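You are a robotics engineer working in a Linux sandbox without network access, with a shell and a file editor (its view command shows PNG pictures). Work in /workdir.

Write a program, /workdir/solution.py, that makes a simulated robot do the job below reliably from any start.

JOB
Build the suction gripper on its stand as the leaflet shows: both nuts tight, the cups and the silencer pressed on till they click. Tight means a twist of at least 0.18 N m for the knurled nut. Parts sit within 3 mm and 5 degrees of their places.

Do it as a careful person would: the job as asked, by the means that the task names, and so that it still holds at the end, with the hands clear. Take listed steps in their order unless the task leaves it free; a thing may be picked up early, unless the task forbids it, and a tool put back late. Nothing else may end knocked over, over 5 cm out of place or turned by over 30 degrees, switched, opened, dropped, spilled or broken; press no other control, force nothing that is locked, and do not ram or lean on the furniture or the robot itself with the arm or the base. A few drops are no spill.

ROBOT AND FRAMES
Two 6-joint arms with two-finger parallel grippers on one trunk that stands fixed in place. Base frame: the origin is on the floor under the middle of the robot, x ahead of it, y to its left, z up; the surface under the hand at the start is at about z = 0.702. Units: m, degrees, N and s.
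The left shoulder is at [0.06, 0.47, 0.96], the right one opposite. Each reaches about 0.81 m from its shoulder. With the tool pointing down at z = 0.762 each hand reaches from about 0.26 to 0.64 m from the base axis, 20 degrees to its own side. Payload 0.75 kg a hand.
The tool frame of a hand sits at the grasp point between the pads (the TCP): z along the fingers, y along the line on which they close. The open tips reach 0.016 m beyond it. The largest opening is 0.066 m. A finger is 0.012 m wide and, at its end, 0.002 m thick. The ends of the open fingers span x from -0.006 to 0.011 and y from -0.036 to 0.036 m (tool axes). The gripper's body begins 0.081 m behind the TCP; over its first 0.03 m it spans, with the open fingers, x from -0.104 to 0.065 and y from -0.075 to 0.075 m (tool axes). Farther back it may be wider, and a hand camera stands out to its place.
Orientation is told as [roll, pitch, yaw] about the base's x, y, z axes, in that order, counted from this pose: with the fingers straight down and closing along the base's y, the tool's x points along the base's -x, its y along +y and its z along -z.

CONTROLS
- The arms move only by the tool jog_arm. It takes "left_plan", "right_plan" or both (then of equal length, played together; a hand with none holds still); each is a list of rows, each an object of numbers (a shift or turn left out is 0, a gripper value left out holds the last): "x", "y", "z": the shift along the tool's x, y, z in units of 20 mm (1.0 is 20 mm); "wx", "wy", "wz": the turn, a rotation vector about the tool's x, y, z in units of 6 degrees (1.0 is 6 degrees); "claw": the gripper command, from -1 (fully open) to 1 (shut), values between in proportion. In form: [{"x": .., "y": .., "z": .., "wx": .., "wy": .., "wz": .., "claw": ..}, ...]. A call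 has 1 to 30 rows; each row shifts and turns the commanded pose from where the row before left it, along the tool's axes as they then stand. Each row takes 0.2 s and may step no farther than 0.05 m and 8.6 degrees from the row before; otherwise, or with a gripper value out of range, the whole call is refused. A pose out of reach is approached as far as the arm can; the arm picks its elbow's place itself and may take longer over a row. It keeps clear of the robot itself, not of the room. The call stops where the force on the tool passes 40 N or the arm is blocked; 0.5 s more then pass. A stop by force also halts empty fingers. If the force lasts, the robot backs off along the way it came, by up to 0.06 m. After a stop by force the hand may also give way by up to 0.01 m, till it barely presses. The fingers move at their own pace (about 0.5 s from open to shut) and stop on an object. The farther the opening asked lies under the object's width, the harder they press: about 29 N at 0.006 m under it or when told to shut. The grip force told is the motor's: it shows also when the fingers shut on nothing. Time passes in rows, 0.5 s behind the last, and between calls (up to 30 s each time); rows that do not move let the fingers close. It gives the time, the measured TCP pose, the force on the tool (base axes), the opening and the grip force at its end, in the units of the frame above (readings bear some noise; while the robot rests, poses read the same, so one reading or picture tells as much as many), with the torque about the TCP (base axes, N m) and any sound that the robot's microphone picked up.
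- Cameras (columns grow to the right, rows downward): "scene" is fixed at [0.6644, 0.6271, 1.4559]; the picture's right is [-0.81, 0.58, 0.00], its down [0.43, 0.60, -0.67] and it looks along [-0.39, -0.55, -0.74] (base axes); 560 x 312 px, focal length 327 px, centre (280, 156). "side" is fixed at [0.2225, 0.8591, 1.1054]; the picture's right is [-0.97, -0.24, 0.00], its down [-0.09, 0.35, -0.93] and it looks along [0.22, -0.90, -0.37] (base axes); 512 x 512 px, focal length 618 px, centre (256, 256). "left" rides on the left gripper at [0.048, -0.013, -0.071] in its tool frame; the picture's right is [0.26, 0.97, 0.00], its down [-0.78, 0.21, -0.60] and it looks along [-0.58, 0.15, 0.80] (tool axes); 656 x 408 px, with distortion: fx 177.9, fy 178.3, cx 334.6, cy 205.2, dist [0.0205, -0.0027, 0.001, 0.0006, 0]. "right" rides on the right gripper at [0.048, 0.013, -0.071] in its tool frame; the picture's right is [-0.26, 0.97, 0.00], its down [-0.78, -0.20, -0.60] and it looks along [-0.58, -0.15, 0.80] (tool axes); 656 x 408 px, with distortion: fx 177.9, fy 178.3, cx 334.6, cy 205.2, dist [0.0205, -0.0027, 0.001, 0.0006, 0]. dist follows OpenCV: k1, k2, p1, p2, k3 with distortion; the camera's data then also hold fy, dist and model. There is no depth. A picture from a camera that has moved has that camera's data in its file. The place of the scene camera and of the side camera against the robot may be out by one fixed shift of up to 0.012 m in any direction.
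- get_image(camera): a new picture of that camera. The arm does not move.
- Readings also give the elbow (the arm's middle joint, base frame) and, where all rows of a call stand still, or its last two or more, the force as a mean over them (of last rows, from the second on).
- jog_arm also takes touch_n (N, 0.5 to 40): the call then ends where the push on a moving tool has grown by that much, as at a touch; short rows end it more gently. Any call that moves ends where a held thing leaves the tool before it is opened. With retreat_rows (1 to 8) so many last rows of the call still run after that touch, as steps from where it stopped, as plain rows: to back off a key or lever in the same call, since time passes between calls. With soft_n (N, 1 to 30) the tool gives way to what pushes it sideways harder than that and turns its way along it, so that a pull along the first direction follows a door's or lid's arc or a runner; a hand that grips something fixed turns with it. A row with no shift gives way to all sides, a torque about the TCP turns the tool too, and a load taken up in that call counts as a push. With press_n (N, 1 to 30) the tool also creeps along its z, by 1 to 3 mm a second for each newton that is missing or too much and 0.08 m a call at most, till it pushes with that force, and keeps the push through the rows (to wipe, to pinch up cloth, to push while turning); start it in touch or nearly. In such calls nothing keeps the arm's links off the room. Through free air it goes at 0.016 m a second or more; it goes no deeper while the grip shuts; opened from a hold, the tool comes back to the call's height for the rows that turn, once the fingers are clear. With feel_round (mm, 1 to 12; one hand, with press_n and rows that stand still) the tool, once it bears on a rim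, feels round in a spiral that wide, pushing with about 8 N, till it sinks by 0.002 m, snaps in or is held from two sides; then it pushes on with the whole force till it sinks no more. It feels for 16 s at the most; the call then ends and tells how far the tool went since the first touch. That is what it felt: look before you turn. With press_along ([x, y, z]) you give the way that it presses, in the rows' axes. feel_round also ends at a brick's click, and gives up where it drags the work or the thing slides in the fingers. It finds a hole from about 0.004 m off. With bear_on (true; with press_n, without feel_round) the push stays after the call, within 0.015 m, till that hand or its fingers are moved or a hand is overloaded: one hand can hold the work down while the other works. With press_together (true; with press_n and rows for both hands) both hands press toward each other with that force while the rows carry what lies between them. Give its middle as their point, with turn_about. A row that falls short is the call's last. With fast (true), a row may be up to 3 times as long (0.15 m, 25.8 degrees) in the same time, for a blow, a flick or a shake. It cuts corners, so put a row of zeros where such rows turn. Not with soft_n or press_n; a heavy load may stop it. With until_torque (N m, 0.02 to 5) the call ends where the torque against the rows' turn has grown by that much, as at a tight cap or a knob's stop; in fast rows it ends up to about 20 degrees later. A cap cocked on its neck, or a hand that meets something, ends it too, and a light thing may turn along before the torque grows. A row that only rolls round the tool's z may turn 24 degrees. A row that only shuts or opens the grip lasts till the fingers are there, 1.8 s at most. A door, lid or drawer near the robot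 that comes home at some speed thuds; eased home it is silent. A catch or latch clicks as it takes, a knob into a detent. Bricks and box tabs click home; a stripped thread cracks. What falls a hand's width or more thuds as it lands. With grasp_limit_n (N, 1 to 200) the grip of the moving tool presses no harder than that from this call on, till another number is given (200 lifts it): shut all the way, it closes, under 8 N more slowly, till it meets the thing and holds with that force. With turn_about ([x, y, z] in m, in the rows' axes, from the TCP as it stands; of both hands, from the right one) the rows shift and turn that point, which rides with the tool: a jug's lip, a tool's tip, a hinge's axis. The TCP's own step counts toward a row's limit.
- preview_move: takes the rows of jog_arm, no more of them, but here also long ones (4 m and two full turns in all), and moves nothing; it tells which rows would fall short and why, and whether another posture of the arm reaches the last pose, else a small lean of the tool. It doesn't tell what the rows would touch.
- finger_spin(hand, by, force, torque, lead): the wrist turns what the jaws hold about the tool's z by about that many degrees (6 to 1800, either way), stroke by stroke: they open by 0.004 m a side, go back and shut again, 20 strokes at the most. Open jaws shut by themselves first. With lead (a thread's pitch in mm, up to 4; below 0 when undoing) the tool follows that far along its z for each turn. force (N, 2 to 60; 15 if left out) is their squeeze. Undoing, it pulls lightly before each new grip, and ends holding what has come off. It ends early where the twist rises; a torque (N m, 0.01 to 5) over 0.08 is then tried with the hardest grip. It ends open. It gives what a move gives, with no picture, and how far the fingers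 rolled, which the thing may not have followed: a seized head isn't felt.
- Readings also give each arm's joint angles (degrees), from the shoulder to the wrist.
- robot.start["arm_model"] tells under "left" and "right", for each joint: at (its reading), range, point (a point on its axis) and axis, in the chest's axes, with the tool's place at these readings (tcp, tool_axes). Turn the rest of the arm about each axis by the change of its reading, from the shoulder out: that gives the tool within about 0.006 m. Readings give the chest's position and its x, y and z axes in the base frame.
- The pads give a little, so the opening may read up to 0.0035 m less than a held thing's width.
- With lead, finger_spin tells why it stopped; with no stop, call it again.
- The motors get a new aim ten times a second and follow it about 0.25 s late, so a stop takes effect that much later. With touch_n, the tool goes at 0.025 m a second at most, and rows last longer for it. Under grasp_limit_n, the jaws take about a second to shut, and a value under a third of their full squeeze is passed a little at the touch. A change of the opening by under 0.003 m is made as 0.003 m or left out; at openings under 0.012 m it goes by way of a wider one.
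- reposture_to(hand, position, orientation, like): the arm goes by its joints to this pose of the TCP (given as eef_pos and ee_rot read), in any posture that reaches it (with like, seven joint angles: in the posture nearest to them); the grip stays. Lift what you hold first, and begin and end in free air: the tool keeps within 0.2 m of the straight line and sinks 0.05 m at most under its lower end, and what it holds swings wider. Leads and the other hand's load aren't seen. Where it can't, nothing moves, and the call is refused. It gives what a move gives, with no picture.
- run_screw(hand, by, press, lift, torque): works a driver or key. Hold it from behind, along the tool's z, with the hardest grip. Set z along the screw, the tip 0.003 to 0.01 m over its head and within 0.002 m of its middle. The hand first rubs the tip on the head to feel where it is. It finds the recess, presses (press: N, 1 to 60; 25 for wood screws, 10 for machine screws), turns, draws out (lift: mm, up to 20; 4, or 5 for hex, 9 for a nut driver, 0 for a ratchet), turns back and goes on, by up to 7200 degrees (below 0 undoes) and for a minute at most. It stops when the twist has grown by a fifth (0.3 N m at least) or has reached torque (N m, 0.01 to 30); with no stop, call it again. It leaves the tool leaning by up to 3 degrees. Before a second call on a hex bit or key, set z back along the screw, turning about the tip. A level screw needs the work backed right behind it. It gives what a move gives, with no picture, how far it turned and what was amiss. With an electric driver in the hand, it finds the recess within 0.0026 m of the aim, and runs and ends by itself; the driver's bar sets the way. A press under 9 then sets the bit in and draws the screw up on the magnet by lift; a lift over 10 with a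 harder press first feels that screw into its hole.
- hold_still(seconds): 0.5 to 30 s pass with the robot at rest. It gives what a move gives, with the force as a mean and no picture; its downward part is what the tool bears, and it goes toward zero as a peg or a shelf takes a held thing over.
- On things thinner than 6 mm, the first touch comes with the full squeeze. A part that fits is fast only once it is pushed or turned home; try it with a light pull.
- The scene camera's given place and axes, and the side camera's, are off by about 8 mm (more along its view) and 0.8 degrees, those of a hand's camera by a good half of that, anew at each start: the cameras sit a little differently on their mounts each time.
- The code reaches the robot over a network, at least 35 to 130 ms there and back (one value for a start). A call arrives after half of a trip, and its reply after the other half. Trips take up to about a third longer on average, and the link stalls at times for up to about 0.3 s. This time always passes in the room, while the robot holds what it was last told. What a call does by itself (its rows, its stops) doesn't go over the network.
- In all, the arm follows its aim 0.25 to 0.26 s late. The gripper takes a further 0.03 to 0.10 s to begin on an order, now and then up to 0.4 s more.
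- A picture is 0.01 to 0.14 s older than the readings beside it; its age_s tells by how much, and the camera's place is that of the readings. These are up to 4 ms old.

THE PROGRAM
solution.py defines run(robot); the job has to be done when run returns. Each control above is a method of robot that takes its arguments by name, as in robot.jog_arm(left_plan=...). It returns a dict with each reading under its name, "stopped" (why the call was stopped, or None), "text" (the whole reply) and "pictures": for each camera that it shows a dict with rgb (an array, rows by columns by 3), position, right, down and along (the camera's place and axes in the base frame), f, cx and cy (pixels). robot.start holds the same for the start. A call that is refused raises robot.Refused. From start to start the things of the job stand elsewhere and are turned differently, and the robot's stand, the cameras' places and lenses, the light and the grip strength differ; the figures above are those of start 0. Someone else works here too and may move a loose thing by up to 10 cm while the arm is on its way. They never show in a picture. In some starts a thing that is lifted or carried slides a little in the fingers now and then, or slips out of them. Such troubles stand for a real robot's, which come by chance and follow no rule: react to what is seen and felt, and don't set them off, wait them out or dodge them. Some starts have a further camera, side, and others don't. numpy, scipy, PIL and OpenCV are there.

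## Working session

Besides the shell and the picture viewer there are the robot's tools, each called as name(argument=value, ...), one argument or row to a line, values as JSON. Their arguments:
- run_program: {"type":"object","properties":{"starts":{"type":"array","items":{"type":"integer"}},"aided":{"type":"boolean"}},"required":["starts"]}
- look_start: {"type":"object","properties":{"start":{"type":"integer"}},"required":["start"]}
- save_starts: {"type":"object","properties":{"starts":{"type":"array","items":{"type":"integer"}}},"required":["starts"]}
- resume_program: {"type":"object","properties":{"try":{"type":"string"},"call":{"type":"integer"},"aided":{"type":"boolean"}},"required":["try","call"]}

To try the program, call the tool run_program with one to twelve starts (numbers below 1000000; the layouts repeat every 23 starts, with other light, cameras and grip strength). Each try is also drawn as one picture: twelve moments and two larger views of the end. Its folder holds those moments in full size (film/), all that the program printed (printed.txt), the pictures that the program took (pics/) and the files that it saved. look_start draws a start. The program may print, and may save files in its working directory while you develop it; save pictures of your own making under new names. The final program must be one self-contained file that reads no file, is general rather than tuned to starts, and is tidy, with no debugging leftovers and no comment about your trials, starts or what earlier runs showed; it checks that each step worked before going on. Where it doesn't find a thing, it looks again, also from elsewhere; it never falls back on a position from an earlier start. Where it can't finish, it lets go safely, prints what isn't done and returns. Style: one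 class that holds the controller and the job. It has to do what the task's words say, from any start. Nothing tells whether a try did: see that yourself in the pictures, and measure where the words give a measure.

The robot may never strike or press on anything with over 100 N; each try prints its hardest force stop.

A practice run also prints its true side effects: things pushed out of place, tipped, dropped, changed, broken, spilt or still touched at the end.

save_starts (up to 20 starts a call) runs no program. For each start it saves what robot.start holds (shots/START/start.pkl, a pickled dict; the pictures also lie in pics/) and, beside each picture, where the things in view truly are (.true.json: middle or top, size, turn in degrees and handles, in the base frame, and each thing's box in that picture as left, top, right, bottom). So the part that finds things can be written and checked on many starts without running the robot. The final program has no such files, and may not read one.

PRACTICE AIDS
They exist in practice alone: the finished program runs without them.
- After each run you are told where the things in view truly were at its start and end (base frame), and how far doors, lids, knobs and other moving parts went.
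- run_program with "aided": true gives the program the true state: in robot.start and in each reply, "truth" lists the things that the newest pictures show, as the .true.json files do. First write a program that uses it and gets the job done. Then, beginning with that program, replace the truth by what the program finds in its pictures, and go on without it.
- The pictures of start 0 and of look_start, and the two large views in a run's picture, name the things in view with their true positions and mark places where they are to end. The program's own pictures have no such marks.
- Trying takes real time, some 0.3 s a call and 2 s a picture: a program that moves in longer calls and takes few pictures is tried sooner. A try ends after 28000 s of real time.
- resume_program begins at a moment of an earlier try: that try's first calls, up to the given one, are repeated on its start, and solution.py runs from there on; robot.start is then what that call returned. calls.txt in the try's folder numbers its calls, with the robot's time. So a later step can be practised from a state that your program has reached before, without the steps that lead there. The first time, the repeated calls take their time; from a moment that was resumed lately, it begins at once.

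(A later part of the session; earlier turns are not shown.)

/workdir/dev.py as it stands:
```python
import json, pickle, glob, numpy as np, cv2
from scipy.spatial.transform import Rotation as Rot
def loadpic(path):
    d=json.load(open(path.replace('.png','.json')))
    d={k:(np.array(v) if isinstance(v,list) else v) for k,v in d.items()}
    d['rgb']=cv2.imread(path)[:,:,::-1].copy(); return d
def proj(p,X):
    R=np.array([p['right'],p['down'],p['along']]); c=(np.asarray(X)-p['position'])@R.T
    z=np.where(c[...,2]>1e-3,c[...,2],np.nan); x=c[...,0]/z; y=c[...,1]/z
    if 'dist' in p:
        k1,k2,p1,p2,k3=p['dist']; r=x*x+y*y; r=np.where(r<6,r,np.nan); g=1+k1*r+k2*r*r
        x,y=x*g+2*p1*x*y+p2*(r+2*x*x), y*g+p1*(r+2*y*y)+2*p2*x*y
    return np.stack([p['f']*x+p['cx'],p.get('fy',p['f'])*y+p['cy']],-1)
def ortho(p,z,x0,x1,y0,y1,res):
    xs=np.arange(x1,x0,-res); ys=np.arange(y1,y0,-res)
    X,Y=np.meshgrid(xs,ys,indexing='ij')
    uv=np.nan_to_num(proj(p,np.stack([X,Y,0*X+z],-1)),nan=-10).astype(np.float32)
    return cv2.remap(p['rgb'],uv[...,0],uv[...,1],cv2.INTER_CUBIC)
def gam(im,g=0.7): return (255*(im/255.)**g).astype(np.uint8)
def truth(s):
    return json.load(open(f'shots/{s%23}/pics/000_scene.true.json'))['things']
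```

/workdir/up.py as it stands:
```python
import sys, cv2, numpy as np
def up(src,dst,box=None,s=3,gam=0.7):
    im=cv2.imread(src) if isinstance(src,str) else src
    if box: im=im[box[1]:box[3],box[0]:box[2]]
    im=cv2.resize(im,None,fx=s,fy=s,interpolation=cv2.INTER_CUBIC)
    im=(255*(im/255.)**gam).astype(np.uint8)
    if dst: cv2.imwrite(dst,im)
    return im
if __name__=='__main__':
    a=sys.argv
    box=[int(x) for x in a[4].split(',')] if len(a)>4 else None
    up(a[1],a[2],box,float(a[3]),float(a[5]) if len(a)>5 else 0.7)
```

View /workdir/v/a.png

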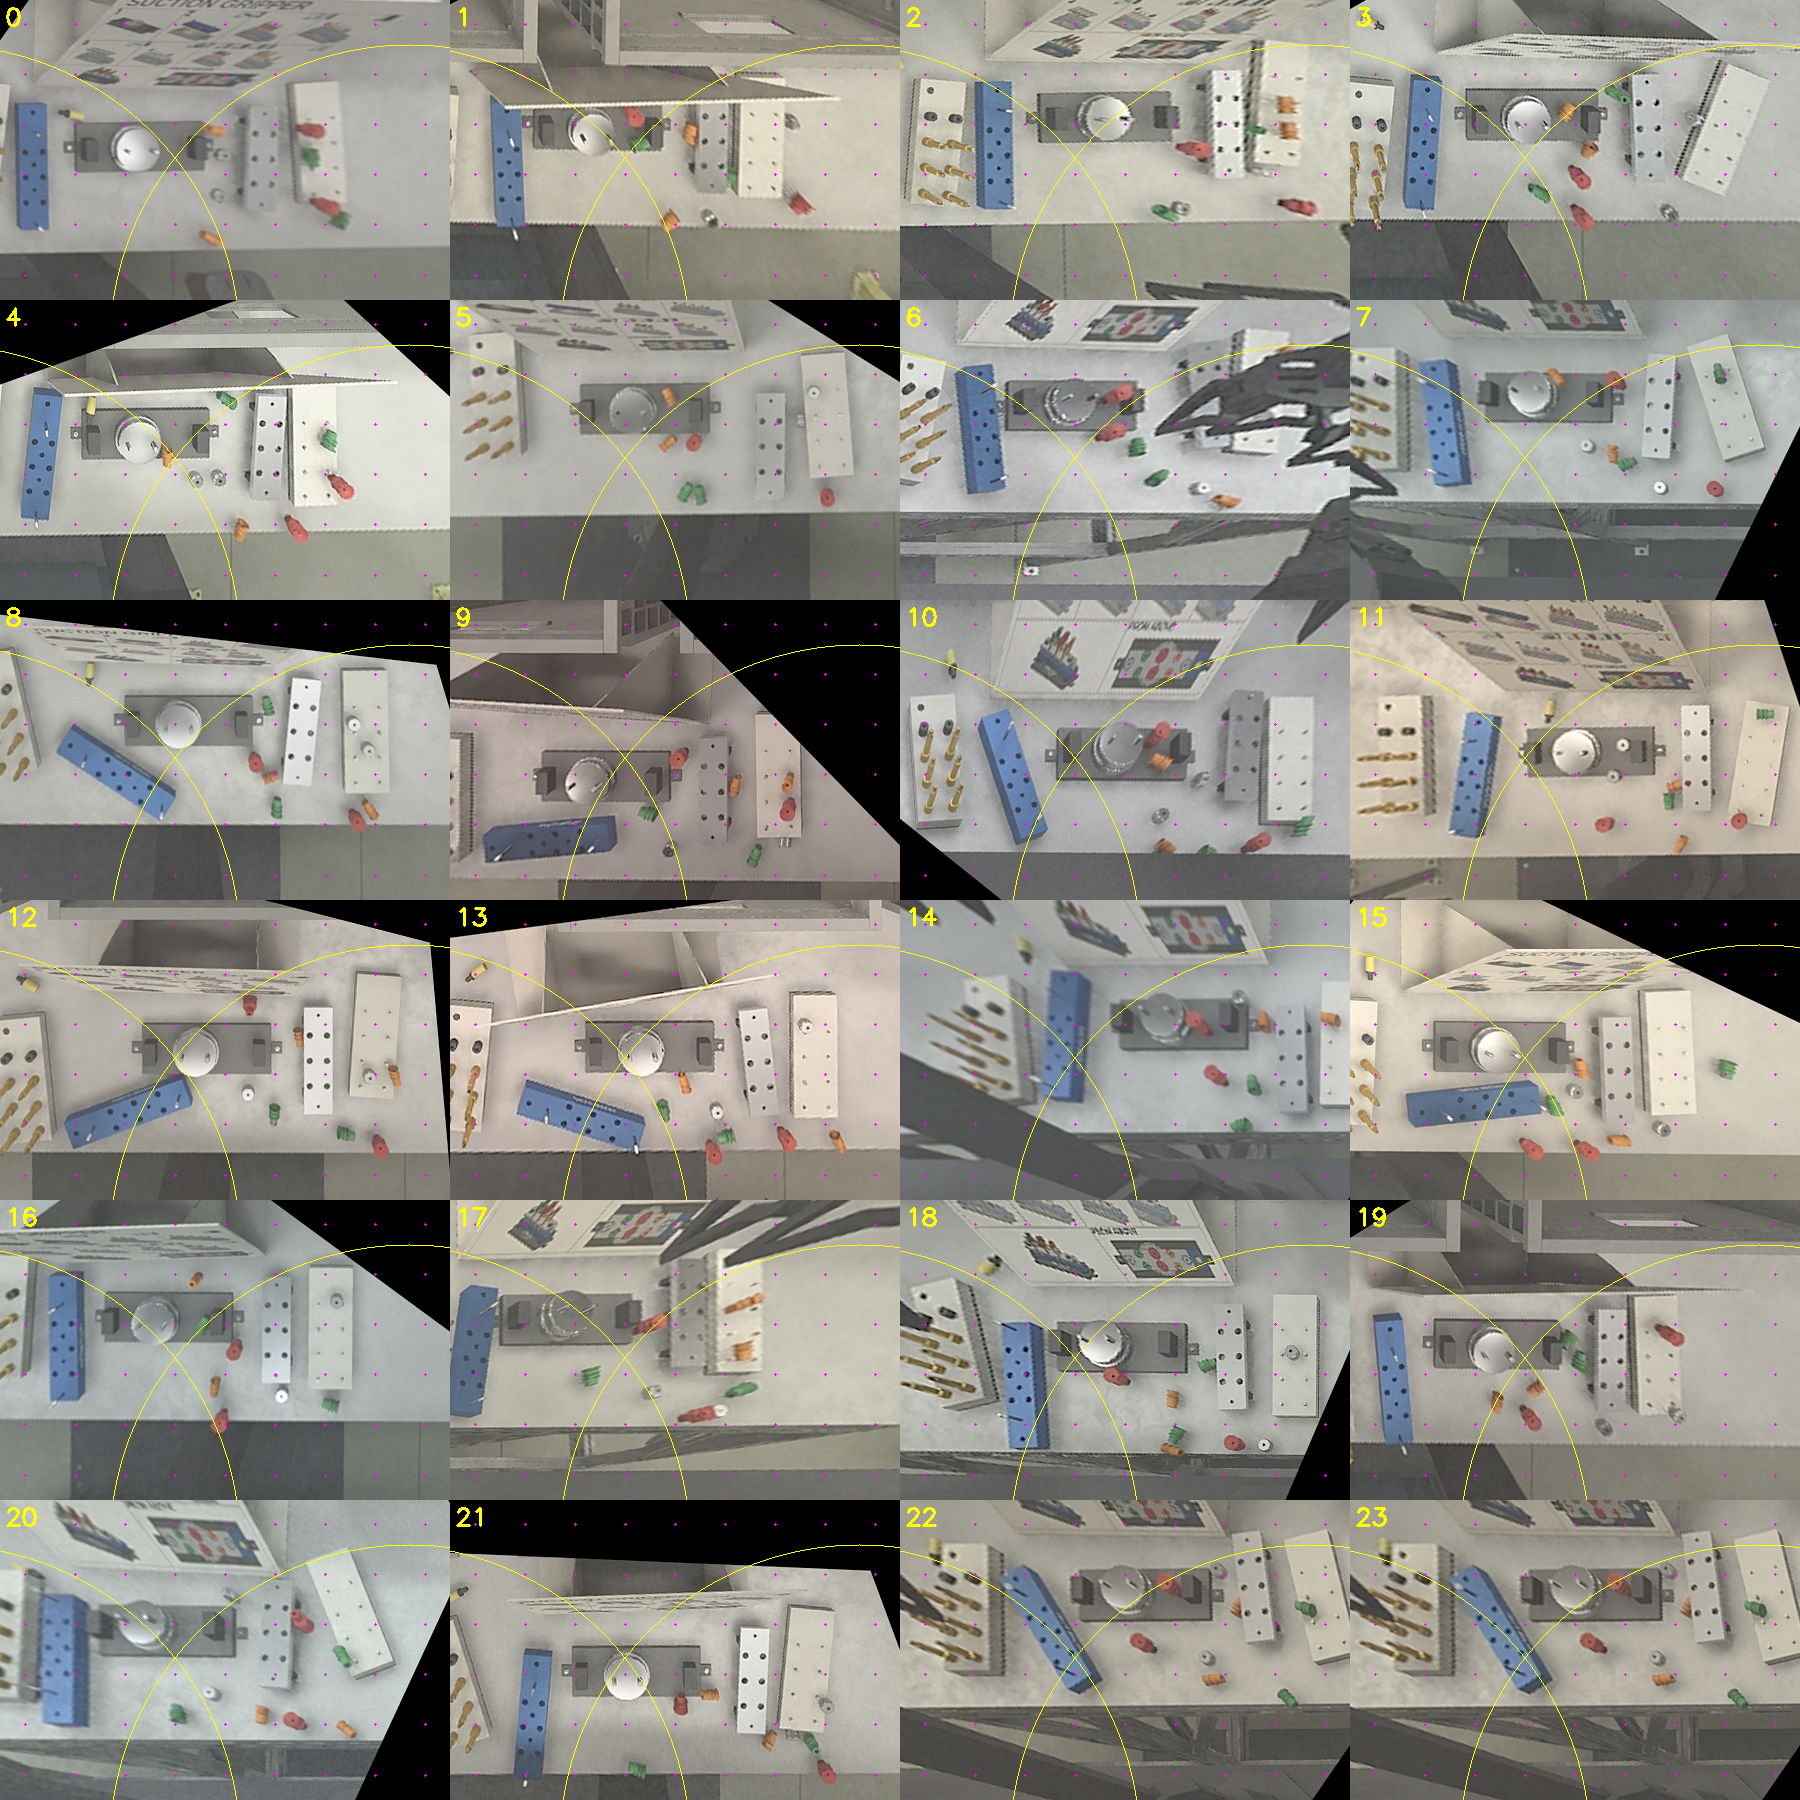

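```bash
cd /workdir
cat > base.py <<'E'
import numpy as np, time, pickle, cv2, os
from scipy.spatial.transform import Rotation as Rot
R0=np.diag([-1.,1,-1])
def rpy(r): return Rot.from_euler('xyz',r,degrees=True).as_matrix()@R0
def rx(a): c,s=np.cos(a),np.sin(a); return np.array([[1,0,0],[0,c,-s],[0,s,c]])
def ry(a): c,s=np.cos(a),np.sin(a); return np.array([[c,0,s],[0,1,0],[-s,0,c]])
def rz(a): c,s=np.cos(a),np.sin(a); return np.array([[c,-s,0],[s,c,0],[0,0,1]])
def mk(R,p): T=np.eye(4); T[:3,:3]=R; T[:3,3]=p; return T
SIDE={'left':1,'right':-1}
UP=np.array([0.05955,0,0.3]); FORE=0.3; HAND=0.1997
TOOL=np.array([[0,0,1.],[0,1,0],[-1,0,0]])
LO=np.radians([-175,-104,2,-175,-105,-175]); HI=np.radians([175,70,178,175,126,175])
def fk(h,q):
    s=-SIDE[h]; R=rz(s*q[0])@ry(q[1]); p=np.array([0.06,0.47*SIDE[h],0.96])+R@UP
    R=R@ry(q[2]-np.pi/2); p=p+R[:,0]*FORE
    R=R@rx(s*q[3])@ry(q[4])@rx(s*q[5])
    return mk(R@TOOL,p+R[:,0]*HAND)
def ik(h,T,near=None):
    s=-SIDE[h]; w=T[:3,3]-T[:3,2]*HAND-[0.06,0.47*SIDE[h],0.96]
    az=np.arctan2(w[1],w[0]); r=np.hypot(w[0],w[1]); d=np.hypot(r,w[2]); L=np.linalg.norm(UP)
    c=(L*L+d*d-FORE**2)/(2*L*d)
    if abs(c)>1: return None
    q2=np.arctan2(r,w[2])-np.arccos(c)-np.arctan2(UP[0],UP[2])
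    e=ry(q2)@UP; q3=np.arctan2(e[2]-w[2],r-e[0])-q2+np.pi/2
    M=(rz(az)@ry(q2+q3-np.pi/2)).T@T[:3,:3]@TOOL.T
    q5=np.arccos(np.clip(M[0,0],-1,1)); q4=np.arctan2(M[1,0],-M[2,0]); q6=np.arctan2(M[0,1],M[0,2])
    wrap=lambda a:(a+np.pi)%(2*np.pi)-np.pi
    sols=[np.array([s*az,q2,q3,s*q4,q5,s*q6]),np.array([s*az,q2,q3,s*wrap(q4+np.pi),-q5,s*wrap(q6+np.pi)])]
    if near is None: return min(sols,key=lambda q:abs(q[3]))
    return min(sols,key=lambda q:np.abs(q-near).sum())
def ok(q,m=0.02): return q is not None and (q>LO+m).all() and (q<HI-m).all()
def pose(r,h): return mk(rpy(r[h+'_ee_rot']),r[h+'_eef_pos'])
def joints(r,h): return np.radians(np.delete(r[h+'_joint angles'],2))
def tool(p,az=0,tilt=0,spin=0):
    return mk(rz(np.radians(az))@ry(-np.radians(tilt))@R0@rz(np.radians(spin)),p)
def row(A,B):
    D=np.linalg.inv(A)@B; w=np.degrees(Rot.from_matrix(D[:3,:3]).as_rotvec())/6; d=D[:3,3]/0.02
    return dict(zip(('x','y','z','wx','wy','wz'),map(float,[*d,*w])))
class Exp:
    def __init__(s,robot):
        s.robot=robot; s.r=robot.start; s.log=[]; s.cmd={h:pose(s.r,h) for h in SIDE}; s.t0=time.time()
    def send(s,h,Ts,claw=None,**kw):
        rows=[]
        for T in Ts:
            rows.append(row(s.cmd[h],T)); s.cmd[h]=T
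            if claw is not None: rows[-1]['claw']=claw
        for i in range(0,len(rows),30):
            s.r=s.robot.jog_arm(**{h+'_plan':rows[i:i+30]},**kw)
            if s.r['stopped']: print('STOP',s.r['stopped'])
        s.log.append(dict(kind='move',h=h,cmd=s.cmd[h],r={k:v for k,v in s.r.items() if k not in('pictures','truth')}))
        return s.r
    def goq(s,h,q,still=0,**kw):
        q0=ik(h,s.cmd[h],joints(s.r,h)); n=1
        while True:
            Ts=[fk(h,q0+(q-q0)*i/n) for i in range(n+1)]
            rs=[row(a,b) for a,b in zip(Ts,Ts[1:])]
            if all(np.linalg.norm([r['x'],r['y'],r['z']])<2 and np.linalg.norm([r['wx'],r['wy'],r['wz']])<1.4 for r in rs): break
            n+=1
        return s.send(h,Ts[1:]+Ts[-1:]*still,**kw)
    def go(s,h,T,**kw):
        q=ik(h,T,joints(s.r,h))
        if not ok(q): print('unreachable',T[:3,3]); return None
        return s.goq(h,q,**kw)
    def line(s,h,T,step=0.01,still=0,**kw):
        A=s.cmd[h]; rv=Rot.from_matrix(A[:3,:3].T@T[:3,:3]).as_rotvec(); d=T[:3,3]-A[:3,3]
        n=int(max(1,np.ceil(np.linalg.norm(d)/step),np.ceil(np.degrees(np.linalg.norm(rv))/8)))
        Ts=[mk(A[:3,:3]@Rot.from_rotvec(rv*i/n).as_matrix(),A[:3,3]+d*i/n) for i in range(1,n+1)]
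        return s.send(h,Ts+Ts[-1:]*still,**kw)
    def pic(s,h,tag=''):
        p=s.robot.get_image(camera=h)['pictures'][h]
        s.log.append(dict(kind='pic',h=h,tag=tag,pic=p,cmd=s.cmd.get(h),r={k:v for k,v in s.r.items() if k not in('pictures','truth')})); return p
    def save(s): pickle.dump(s.log,open('log.pkl','wb')); print('real time',time.time()-s.t0,'from',s.t0)
E
python3 - <<'E'
from base import *
for s in (0,3,7):
    d=pickle.load(open(f'shots/{s}/start.pkl','rb'))
    for h in SIDE:
        q=np.radians(np.delete(d['arm_model'][h]['at'],2)); T=fk(h,q)
        print(((T[:3,3]-d[h+'_eef_pos'])*1000).round(1), np.abs(T[:3,:3]-pose(d,h)[:3,:3]).max().round(4), np.degrees(ik(h,pose(d,h))-q).round(2))
E
cat > e1.py <<'E'
def run(robot):
    e=Exp(robot); print(os.getcwd(), os.cpu_count())
    tr=robot.start['truth']
    man=[t for t in tr if 'manifold' in t['name']][0]; kp=[t for t in tr if 'keeper' in t['name']][0]
    m=np.array(man['centre']); k=np.array(kp['centre'])
    st=np.mean([t['centre'] for t in tr if 'stem' in t['name']],0)
    rng=np.random.default_rng(int(m[0]*1000))
    e.go('right',tool([0.33,-0.3,0.95],0,0))
    e.go('left',tool([0.33,0.4,0.95],0,0))
    for h in SIDE:
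        for c in (-1,-0.3,0.4,1,-1):
            e.send(h,[e.cmd[h]]*3,claw=c); e.pic(h,'claw')
    for i in range(16):
        c=m if i<11 else st
        while True:
            T=tool(c+[rng.uniform(-.1,.03),rng.uniform(-.05,.05),rng.uniform(.09,.2)],rng.uniform(-90,20),rng.uniform(-25,35),rng.uniform(-30,30))
            if ok(ik('left',T)) and abs(ik('left',T)[3])<1.2 and ik('left',T)[4]>0.3 and T[0,3]<0.46: break
        e.go('left',T,still=1); e.pic('left','man')
    e.go('left',tool([0.33,0.4,0.97],0,0))
    for i in range(16):
        c=k+[0,0.15*(i>7),0]
        while True:
            T=tool(c+[rng.uniform(-.1,.03),rng.uniform(-.07,.07),rng.uniform(.09,.2)],rng.uniform(-20,90),rng.uniform(-25,35),rng.uniform(-30,30))
            if ok(ik('right',T)) and abs(ik('right',T)[3])<1.2 and ik('right',T)[4]>0.3 and T[0,3]<0.46: break
        e.go('right',T,still=1); e.pic('right','keep')
    e.go('right',tool([0.4,-0.1,0.9],30,15))
    q=ik('right',e.cmd['right'])
    for d in [3,-.2,-.2,-.2,-.2,-.2,-.2,-.4,-.4,-1,.2,.2,.2,.2,.2,.2,.4,.4,1]:
        q=q+np.radians(d)*np.array([1,1,-1,1,1,1]); e.goq('right',q); e.log[-1]['tag']='fric'
    e.save()
E
cat base.py e1.py > solution.py
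```

```text
[-0.1 -0.1 -0.1] 0.0017 [-0.01 -0.05  0.03 -0.04 -0.07  0.01]
[-0.2 -0.2  0.2] 0.0016 [-0.01  0.06 -0.07  0.01 -0.01  0.08]
[-0.1 -0.1  0.2] 0.0012 [ 0.02 -0.02  0.06 -0.08 -0.07  0.08]
[ 0.  -0.  -0.1] 0.0012 [ 0.04 -0.01 -0.01 -0.07  0.    0.04]
[-0.2 -0.1  0.1] 0.0014 [ 0.01 -0.02  0.04 -0.07 -0.07  0.05]
[-0.  -0.   0.1] 0.0009 [-0.01 -0.03  0.07  0.02 -0.09 -0.01]
```

run_program(
  starts=[0,4,19],
  aided=true,
)

```text
start 0: the program ran to its end; ended at 113 s after 107 calls; force stops 0; side effects: none; picture: runs/004_start0/film.png
truly, at the start (base frame, m): gripper manifold middle [0.422, 0.272, 0.729], turned 0.0 degrees; keeper plate middle [0.431, -0.184, 0.72], turned -3.0 degrees; suction stem middle [0.375, 0.414, 0.745], turned -98.0 degrees; suction stem middle [0.369, 0.366, 0.745], turned -98.0 degrees; suction stem middle [0.425, 0.407, 0.745], turned -98.0 degrees; suction stem middle [0.419, 0.359, 0.745], turned -98.0 degrees; suction stem middle [0.474, 0.4, 0.745], turned -98.0 degrees; suction stem middle [0.468, 0.353, 0.745], turned -98.0 degrees; spacer middle [0.524, 0.394, 0.733], turned -98.0 degrees; spacer middle [0.518, 0.346, 0.733], turned -98.0 degrees; green suction cup middle [0.303, -0.35, 0.713], turned -127.0 degrees; green suction cup middle [0.433, -0.274, 0.729], turned -164.0 degrees; red suction cup middle [0.491, -0.262, 0.734], turned -105.0 degrees; red suction cup middle [0.344, -0.287, 0.734], turned -50.0 degrees; orange suction cup middle [0.27, -0.086, 0.712], turned 142.0 degrees; orange suction cup middle [0.489, -0.094, 0.716], turned -98.0 degrees
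truly, at the end (base frame, m): gripper manifold middle [0.422, 0.272, 0.729], turned 0.0 degrees; keeper plate middle [0.431, -0.184, 0.72], turned -3.0 degrees; suction stem middle [0.375, 0.414, 0.745], turned -98.0 degrees; suction stem middle [0.369, 0.366, 0.745], turned -98.0 degrees; suction stem middle [0.425, 0.407, 0.745], turned -98.0 degrees; suction stem middle [0.419, 0.359, 0.745], turned -98.0 degrees; suction stem middle [0.474, 0.4, 0.745], turned -98.0 degrees; suction stem middle [0.468, 0.353, 0.745], turned -98.0 degrees; spacer middle [0.524, 0.394, 0.733], turned -98.0 degrees; spacer middle [0.518, 0.346, 0.733], turned -98.0 degrees; green suction cup middle [0.303, -0.35, 0.713], turned -127.0 degrees; green suction cup middle [0.433, -0.274, 0.729], turned -164.0 degrees; red suction cup middle [0.491, -0.262, 0.734], turned -105.0 degrees; red suction cup middle [0.344, -0.287, 0.734], turned -50.0 degrees; orange suction cup middle [0.27, -0.086, 0.712], turned 142.0 degrees; orange suction cup middle [0.489, -0.094, 0.716], turned -98.0 degrees
/workdir/runs/004_start0 2
real time 167.6059992313385 from 1798182928.6866002

start 4: the program ran to its end; ended at 114 s after 107 calls; force stops 0; side effects: none; picture: runs/004_start4/film.png
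truly, at the start (base frame, m): gripper manifold middle [0.422, 0.263, 0.729], turned -7.0 degrees; keeper plate middle [0.434, -0.192, 0.72], turned -3.0 degrees; suction stem middle [0.362, 0.427, 0.745], turned -95.0 degrees; suction stem middle [0.358, 0.379, 0.745], turned -95.0 degrees; suction stem middle [0.412, 0.423, 0.745], turned -95.0 degrees; suction stem middle [0.407, 0.375, 0.745], turned -95.0 degrees; suction stem middle [0.461, 0.418, 0.745], turned -95.0 degrees; suction stem middle [0.457, 0.371, 0.745], turned -95.0 degrees; spacer middle [0.511, 0.414, 0.733], turned -95.0 degrees; spacer middle [0.507, 0.366, 0.733], turned -95.0 degrees; green suction cup middle [0.527, -0.111, 0.713], turned -36.0 degrees; green suction cup middle [0.455, -0.308, 0.729], turned 73.0 degrees; red suction cup middle [0.37, -0.322, 0.734], turned 93.0 degrees; red suction cup middle [0.269, -0.248, 0.718], turned -34.0 degrees; orange suction cup middle [0.256, -0.144, 0.712], turned -134.0 degrees; orange suction cup middle [0.419, 0.012, 0.722], turned -178.0 degrees
truly, at the end (base frame, m): gripper manifold middle [0.422, 0.263, 0.729], turned -7.0 degrees; keeper plate middle [0.434, -0.192, 0.72], turned -3.0 degrees; suction stem middle [0.362, 0.427, 0.745], turned -95.0 degrees; suction stem middle [0.358, 0.379, 0.745], turned -95.0 degrees; suction stem middle [0.412, 0.423, 0.745], turned -95.0 degrees; suction stem middle [0.407, 0.375, 0.745], turned -95.0 degrees; suction stem middle [0.461, 0.418, 0.745], turned -95.0 degrees; suction stem middle [0.457, 0.371, 0.745], turned -95.0 degrees; spacer middle [0.511, 0.414, 0.733], turned -95.0 degrees; spacer middle [0.507, 0.366, 0.733], turned -95.0 degrees; green suction cup middle [0.527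, -0.111, 0.713], turned -36.0 degrees; green suction cup middle [0.455, -0.308, 0.729], turned 73.0 degrees; red suction cup middle [0.37, -0.322, 0.734], turned 93.0 degrees; red suction cup middle [0.269, -0.248, 0.718], turned -34.0 degrees; orange suction cup middle [0.256, -0.144, 0.712], turned -134.0 degrees; orange suction cup middle [0.419, 0.012, 0.722], turned -178.0 degrees
/workdir/runs/004_start4 2
real time 167.06587767601013 from 1798182929.6689625

start 19: the program ran to its end; ended at 110 s after 107 calls; force stops 0; side effects: none; picture: runs/004_start19/film.png
truly, at the start (base frame, m): gripper manifold middle [0.388, 0.268, 0.729], turned 6.0 degrees; keeper plate middle [0.435, -0.176, 0.72], turned 0.0 degrees; suction stem middle [0.289, 0.417, 0.745], turned -84.0 degrees; suction stem middle [0.294, 0.369, 0.745], turned -84.0 degrees; suction stem middle [0.339, 0.421, 0.745], turned -84.0 degrees; suction stem middle [0.344, 0.374, 0.745], turned -84.0 degrees; suction stem middle [0.389, 0.426, 0.745], turned -84.0 degrees; suction stem middle [0.393, 0.378, 0.745], turned -84.0 degrees; spacer middle [0.438, 0.431, 0.733], turned -84.0 degrees; spacer middle [0.443, 0.383, 0.733], turned -84.0 degrees; green suction cup middle [0.427, -0.119, 0.713], turned -88.0 degrees; green suction cup middle [0.472, -0.089, 0.717], turned -128.0 degrees; red suction cup middle [0.501, -0.275, 0.734], turned 161.0 degrees; red suction cup middle [0.316, -0.011, 0.718], turned 126.0 degrees; orange suction cup middle [0.336, 0.051, 0.712], turned -114.0 degrees; orange suction cup middle [0.365, -0.029, 0.712], turned 131.0 degrees
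truly, at the end (base frame, m): gripper manifold middle [0.388, 0.268, 0.729], turned 6.0 degrees; keeper plate middle [0.435, -0.176, 0.72], turned 0.0 degrees; suction stem middle [0.289, 0.417, 0.745], turned -84.0 degrees; suction stem middle [0.294, 0.369, 0.745], turned -84.0 degrees; suction stem middle [0.339, 0.421, 0.745], turned -84.0 degrees; suction stem middle [0.344, 0.374, 0.745], turned -84.0 degrees; suction stem middle [0.389, 0.426, 0.745], turned -84.0 degrees; suction stem middle [0.393, 0.378, 0.745], turned -84.0 degrees; spacer middle [0.438, 0.431, 0.733], turned -84.0 degrees; spacer middle [0.443, 0.383, 0.733], turned -84.0 degrees; green suction cup middle [0.427, -0.119, 0.713], turned -88.0 degrees; green suction cup middle [0.472, -0.089, 0.717], turned -128.0 degrees; red suction cup middle [0.501, -0.275, 0.734], turned 161.0 degrees; red suction cup middle [0.316, -0.011, 0.718], turned 126.0 degrees; orange suction cup middle [0.336, 0.051, 0.712], turned -114.0 degrees; orange suction cup middle [0.365, -0.029, 0.712], turned 131.0 degrees
/workdir/runs/004_start19 2
real time 161.24400424957275 from 1798182925.477998
```

```bash
cd /workdir; ls runs runs/*; tail -n 5 runs/*/printed.txt | cut -c1-200
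```

```text
runs:
003_start0
004_start0
004_start19
004_start4

runs/003_start0:
calls.txt
film
film.png
pics
printed.txt
solution.py

runs/004_start0:
calls.txt
film
film.png
log.pkl
pics
printed.txt
solution.py

runs/004_start19:
calls.txt
film
film.png
log.pkl
pics
printed.txt
solution.py

runs/004_start4:
calls.txt
film
film.png
log.pkl
pics
printed.txt
solution.py
==> runs/003_start0/printed.txt <==
move right [ 0.42  -0.1    0.847] n 1 err mm [ 15.2 -83.4 -16.1] rot [0.6 0.5 0.1] F [-1.6, -0.6, 0.4] None [] t 55.2 real 0.63
move right [ 0.42  -0.1    0.848] n 1 err mm [ 15.3 -83.4 -17.1] rot [0.6 0.5 0.1] F [-2.3, -2.1, 0.3] None [] t 56.1 real 0.70
move right [ 0.42  -0.1    0.849] n 1 err mm [ 15.  -83.6 -18.1] rot [0.5 0.5 0.1] F [-1.3, -0.4, 0.1] None [] t 56.9 real 1.25
move right [ 0.42 -0.1   0.85] n 1 err mm [ 15.1 -83.6 -19. ] rot [0.5 0.5 0.1] F [-1.1, -1.1, -0.9] None [] t 57.8 real 0.67
right hand would fall short: row 1 (row 1: joint 2 at its end (1 is at the shoulder); short by 0.049 m and 0.0 degrees; no clear posture reaches the last pose from here; it does with the tool turned b

==> runs/004_start0/printed.txt <==
/workdir/runs/004_start0 2
real time 167.6059992313385 from 1798182928.6866002

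==> runs/004_start19/printed.txt <==
/workdir/runs/004_start19 2
real time 161.24400424957275 from 1798182925.477998

==> runs/004_start4/printed.txt <==
/workdir/runs/004_start4 2
real time 167.06587767601013 from 1798182929.6689625
```

```bash
cd /workdir; cat >> dev.py <<'E'
def sheet(ims,cols,path='v/a.png',s=1.0,labels=None,g=0.7):
    out=[]
    for i,im in enumerate(ims):
        im=cv2.resize(gam(im,g)[:,:,::-1],None,fx=s,fy=s,interpolation=cv2.INTER_CUBIC if s>1 else cv2.INTER_AREA).copy()
        cv2.putText(im,str(labels[i] if labels else i),(4,18),0,0.55,(0,255,255),1); out.append(im)
    H=max(o.shape[0] for o in out); W=max(o.shape[1] for o in out)
    out=[cv2.copyMakeBorder(o,0,H-o.shape[0],0,W-o.shape[1],0) for o in out]
    while len(out)%cols: out.append(out[0]*0)
    cv2.imwrite(path,np.vstack([np.hstack(out[i:i+cols]) for i in range(0,len(out),cols)]))
def log(run): return pickle.load(open(f'runs/{run}/log.pkl','rb'))
E
python3 - <<'E'
from dev import *
L=[l for l in log('004_start0') if l['kind']=='pic']
sheet([l['pic']['rgb'] for l in L[10:]],5,s=0.58,labels=list(range(10,len(L))))
sheet([L[i]['pic']['rgb'] for i in (0,2,3,5,7,8)],3,'v/b.png',s=0.9)
from base import *
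for l in log('004_start0'):
    if l.get('tag')=='fric':
        qc=ik('right',l['cmd']); q=ik('right',pose(l['r'],'right'))
        print(np.degrees(qc)[0].round(2),np.degrees(q-qc).round(2),l['r']['right_wrist_force'])
E
```

```text
52.38 [ 0.08 -0.78  0.49  0.01  0.16 -0.33] [-3.5, -3.1, -0.2]
52.18 [ 0.29 -0.49  0.12  0.33  0.5   0.01] [-1.6, -1.5, 0.2]
51.98 [ 0.35 -0.26 -0.1   0.21  0.72  0.16] [-2.0, -2.8, 0.0]
51.78 [ 0.33 -0.05 -0.39  0.1   0.58  0.29] [0.3, -1.2, -0.5]
51.58 [ 0.26  0.1  -0.52  0.31  0.65  0.22] [0.5, 1.6, -0.1]
51.38 [ 0.29  0.34 -0.59  0.31  0.21  0.26] [2.2, 2.8, 0.5]
51.18 [ 0.37  0.5  -0.64  0.29  0.28  0.37] [2.2, 3.5, -0.5]
50.78 [ 0.28  0.91 -0.64  0.59  0.32 -0.11] [3.0, 5.1, -0.1]
50.38 [ 0.45  0.87 -0.36  0.23 -0.    0.12] [3.0, 4.9, -0.8]
49.38 [ 0.24  0.86 -0.32  0.46  0.26  0.29] [3.4, 4.3, -0.8]
49.58 [ 0.05  0.5   0.12  0.07 -0.17  0.13] [1.7, 1.8, -1.4]
49.78 [-0.14  0.28  0.33 -0.13 -0.36 -0.06] [0.7, 0.1, -1.6]
49.98 [-0.26  0.07  0.39  0.28  0.26 -0.17] [-1.8, -3.0, -0.8]
50.18 [-0.26 -0.12  0.53  0.19  0.07 -0.44] [-2.1, -2.7, 0.0]
50.38 [-0.19 -0.3   0.39  0.02 -0.03 -0.23] [-3.2, -3.5, 0.6]
50.58 [-0.34 -0.35  0.27  0.3   0.09 -0.28] [-3.5, -3.9, -0.3]
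50.98 [-0.36 -0.16 -0.15  0.49  0.47 -0.65] [-2.4, -4.0, 0.9]
51.38 [-0.29 -0.32  0.15  0.45  0.31 -0.38] [-2.7, -4.9, -0.6]
52.38 [-0.26 -0.62  0.73  0.33 -0.24 -0.72] [-1.9, -5.0, -1.0]
```

View /workdir/v/a.png

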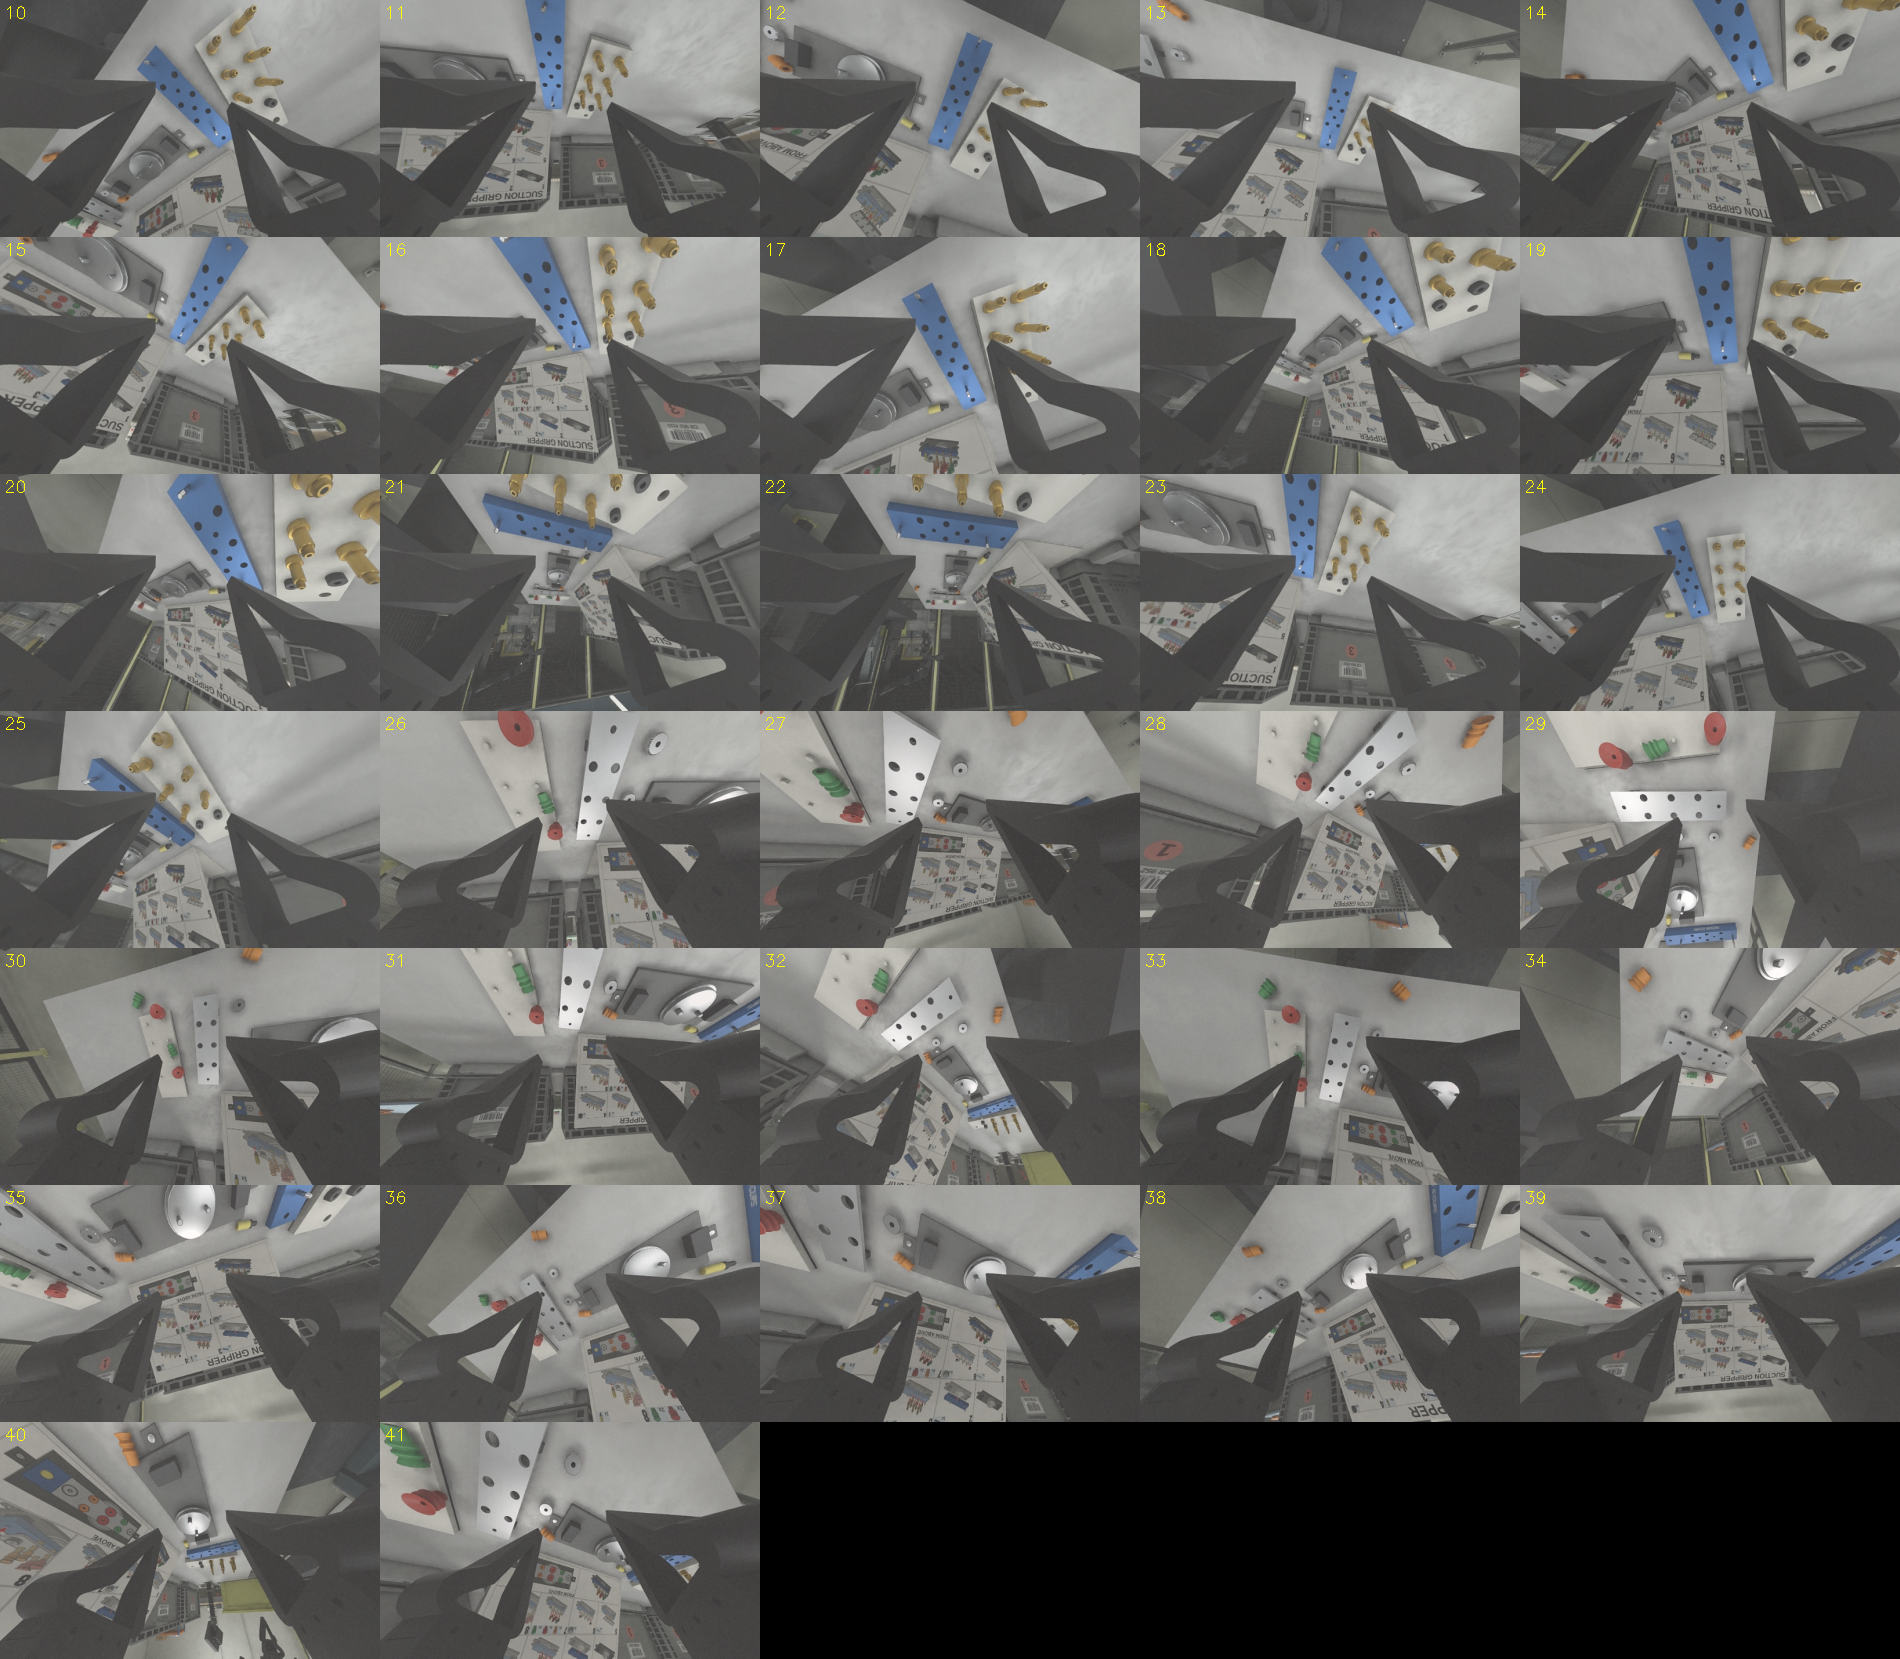

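View /workdir/v/b.png

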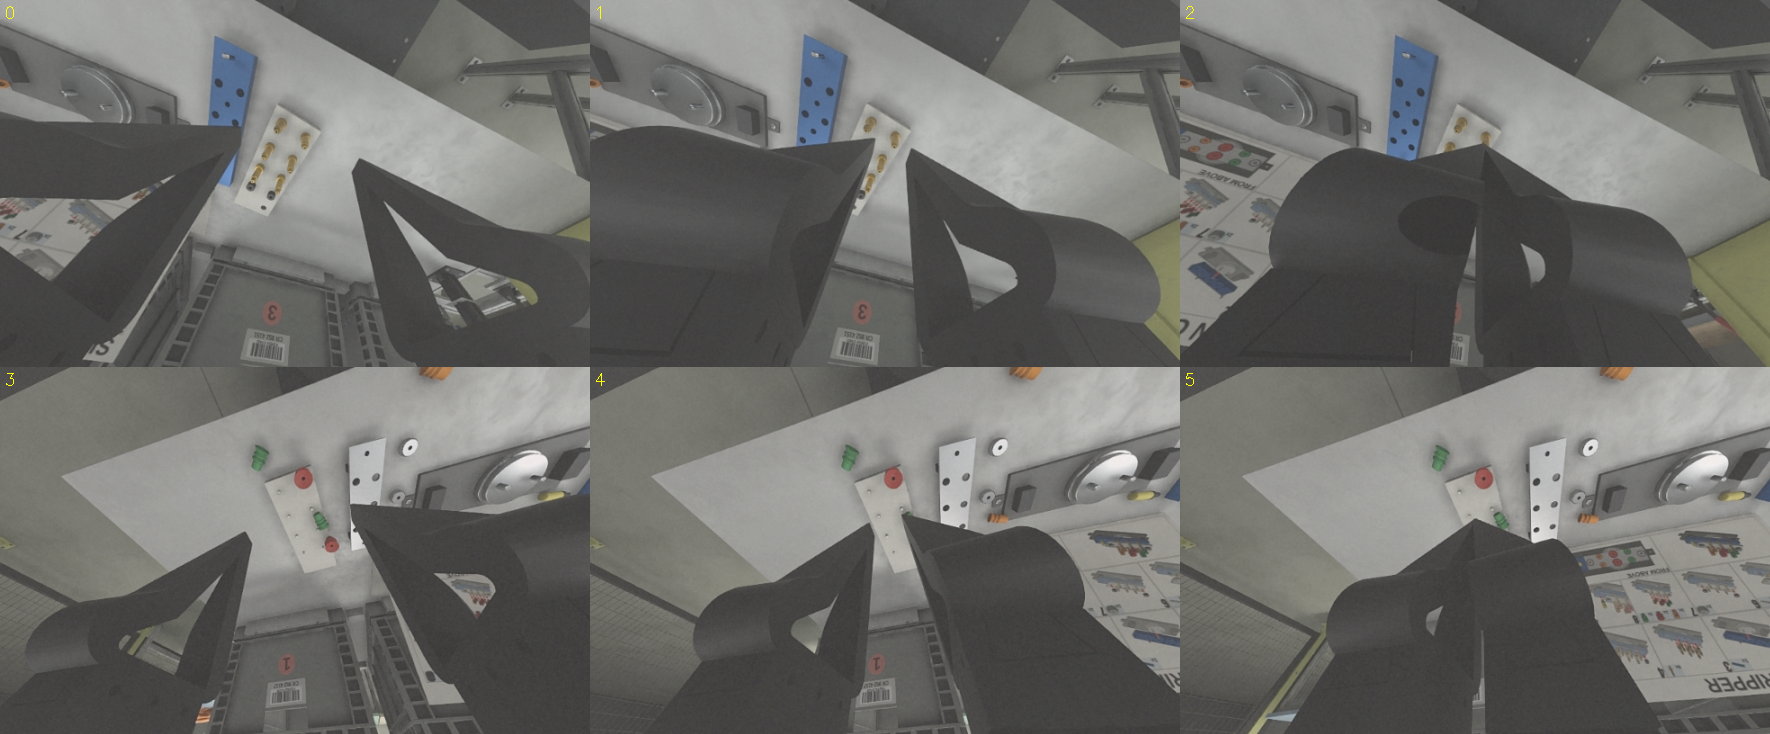

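```bash
cd /workdir; python3 - <<'E'
from dev import *
L=[l['pic']['rgb'] for l in log('004_start0') if l['kind']=='pic']
def c(i,x,y,w=150,h=110): return L[i][y:y+h,x:x+w]
S=cv2.imread('shots/0/pics/000_side.png')[:,:,::-1]
sheet([c(19,420,20,180,110),c(20,470,100),c(20,270,0),c(35,100,30),c(35,240,0),c(41,0,0),c(41,240,40),c(40,160,0),c(27,40,70),c(18,480,50),S[260:370,150:300],S[350:460,60:210]],3,s=4)
E
```

```text
(no output)
```

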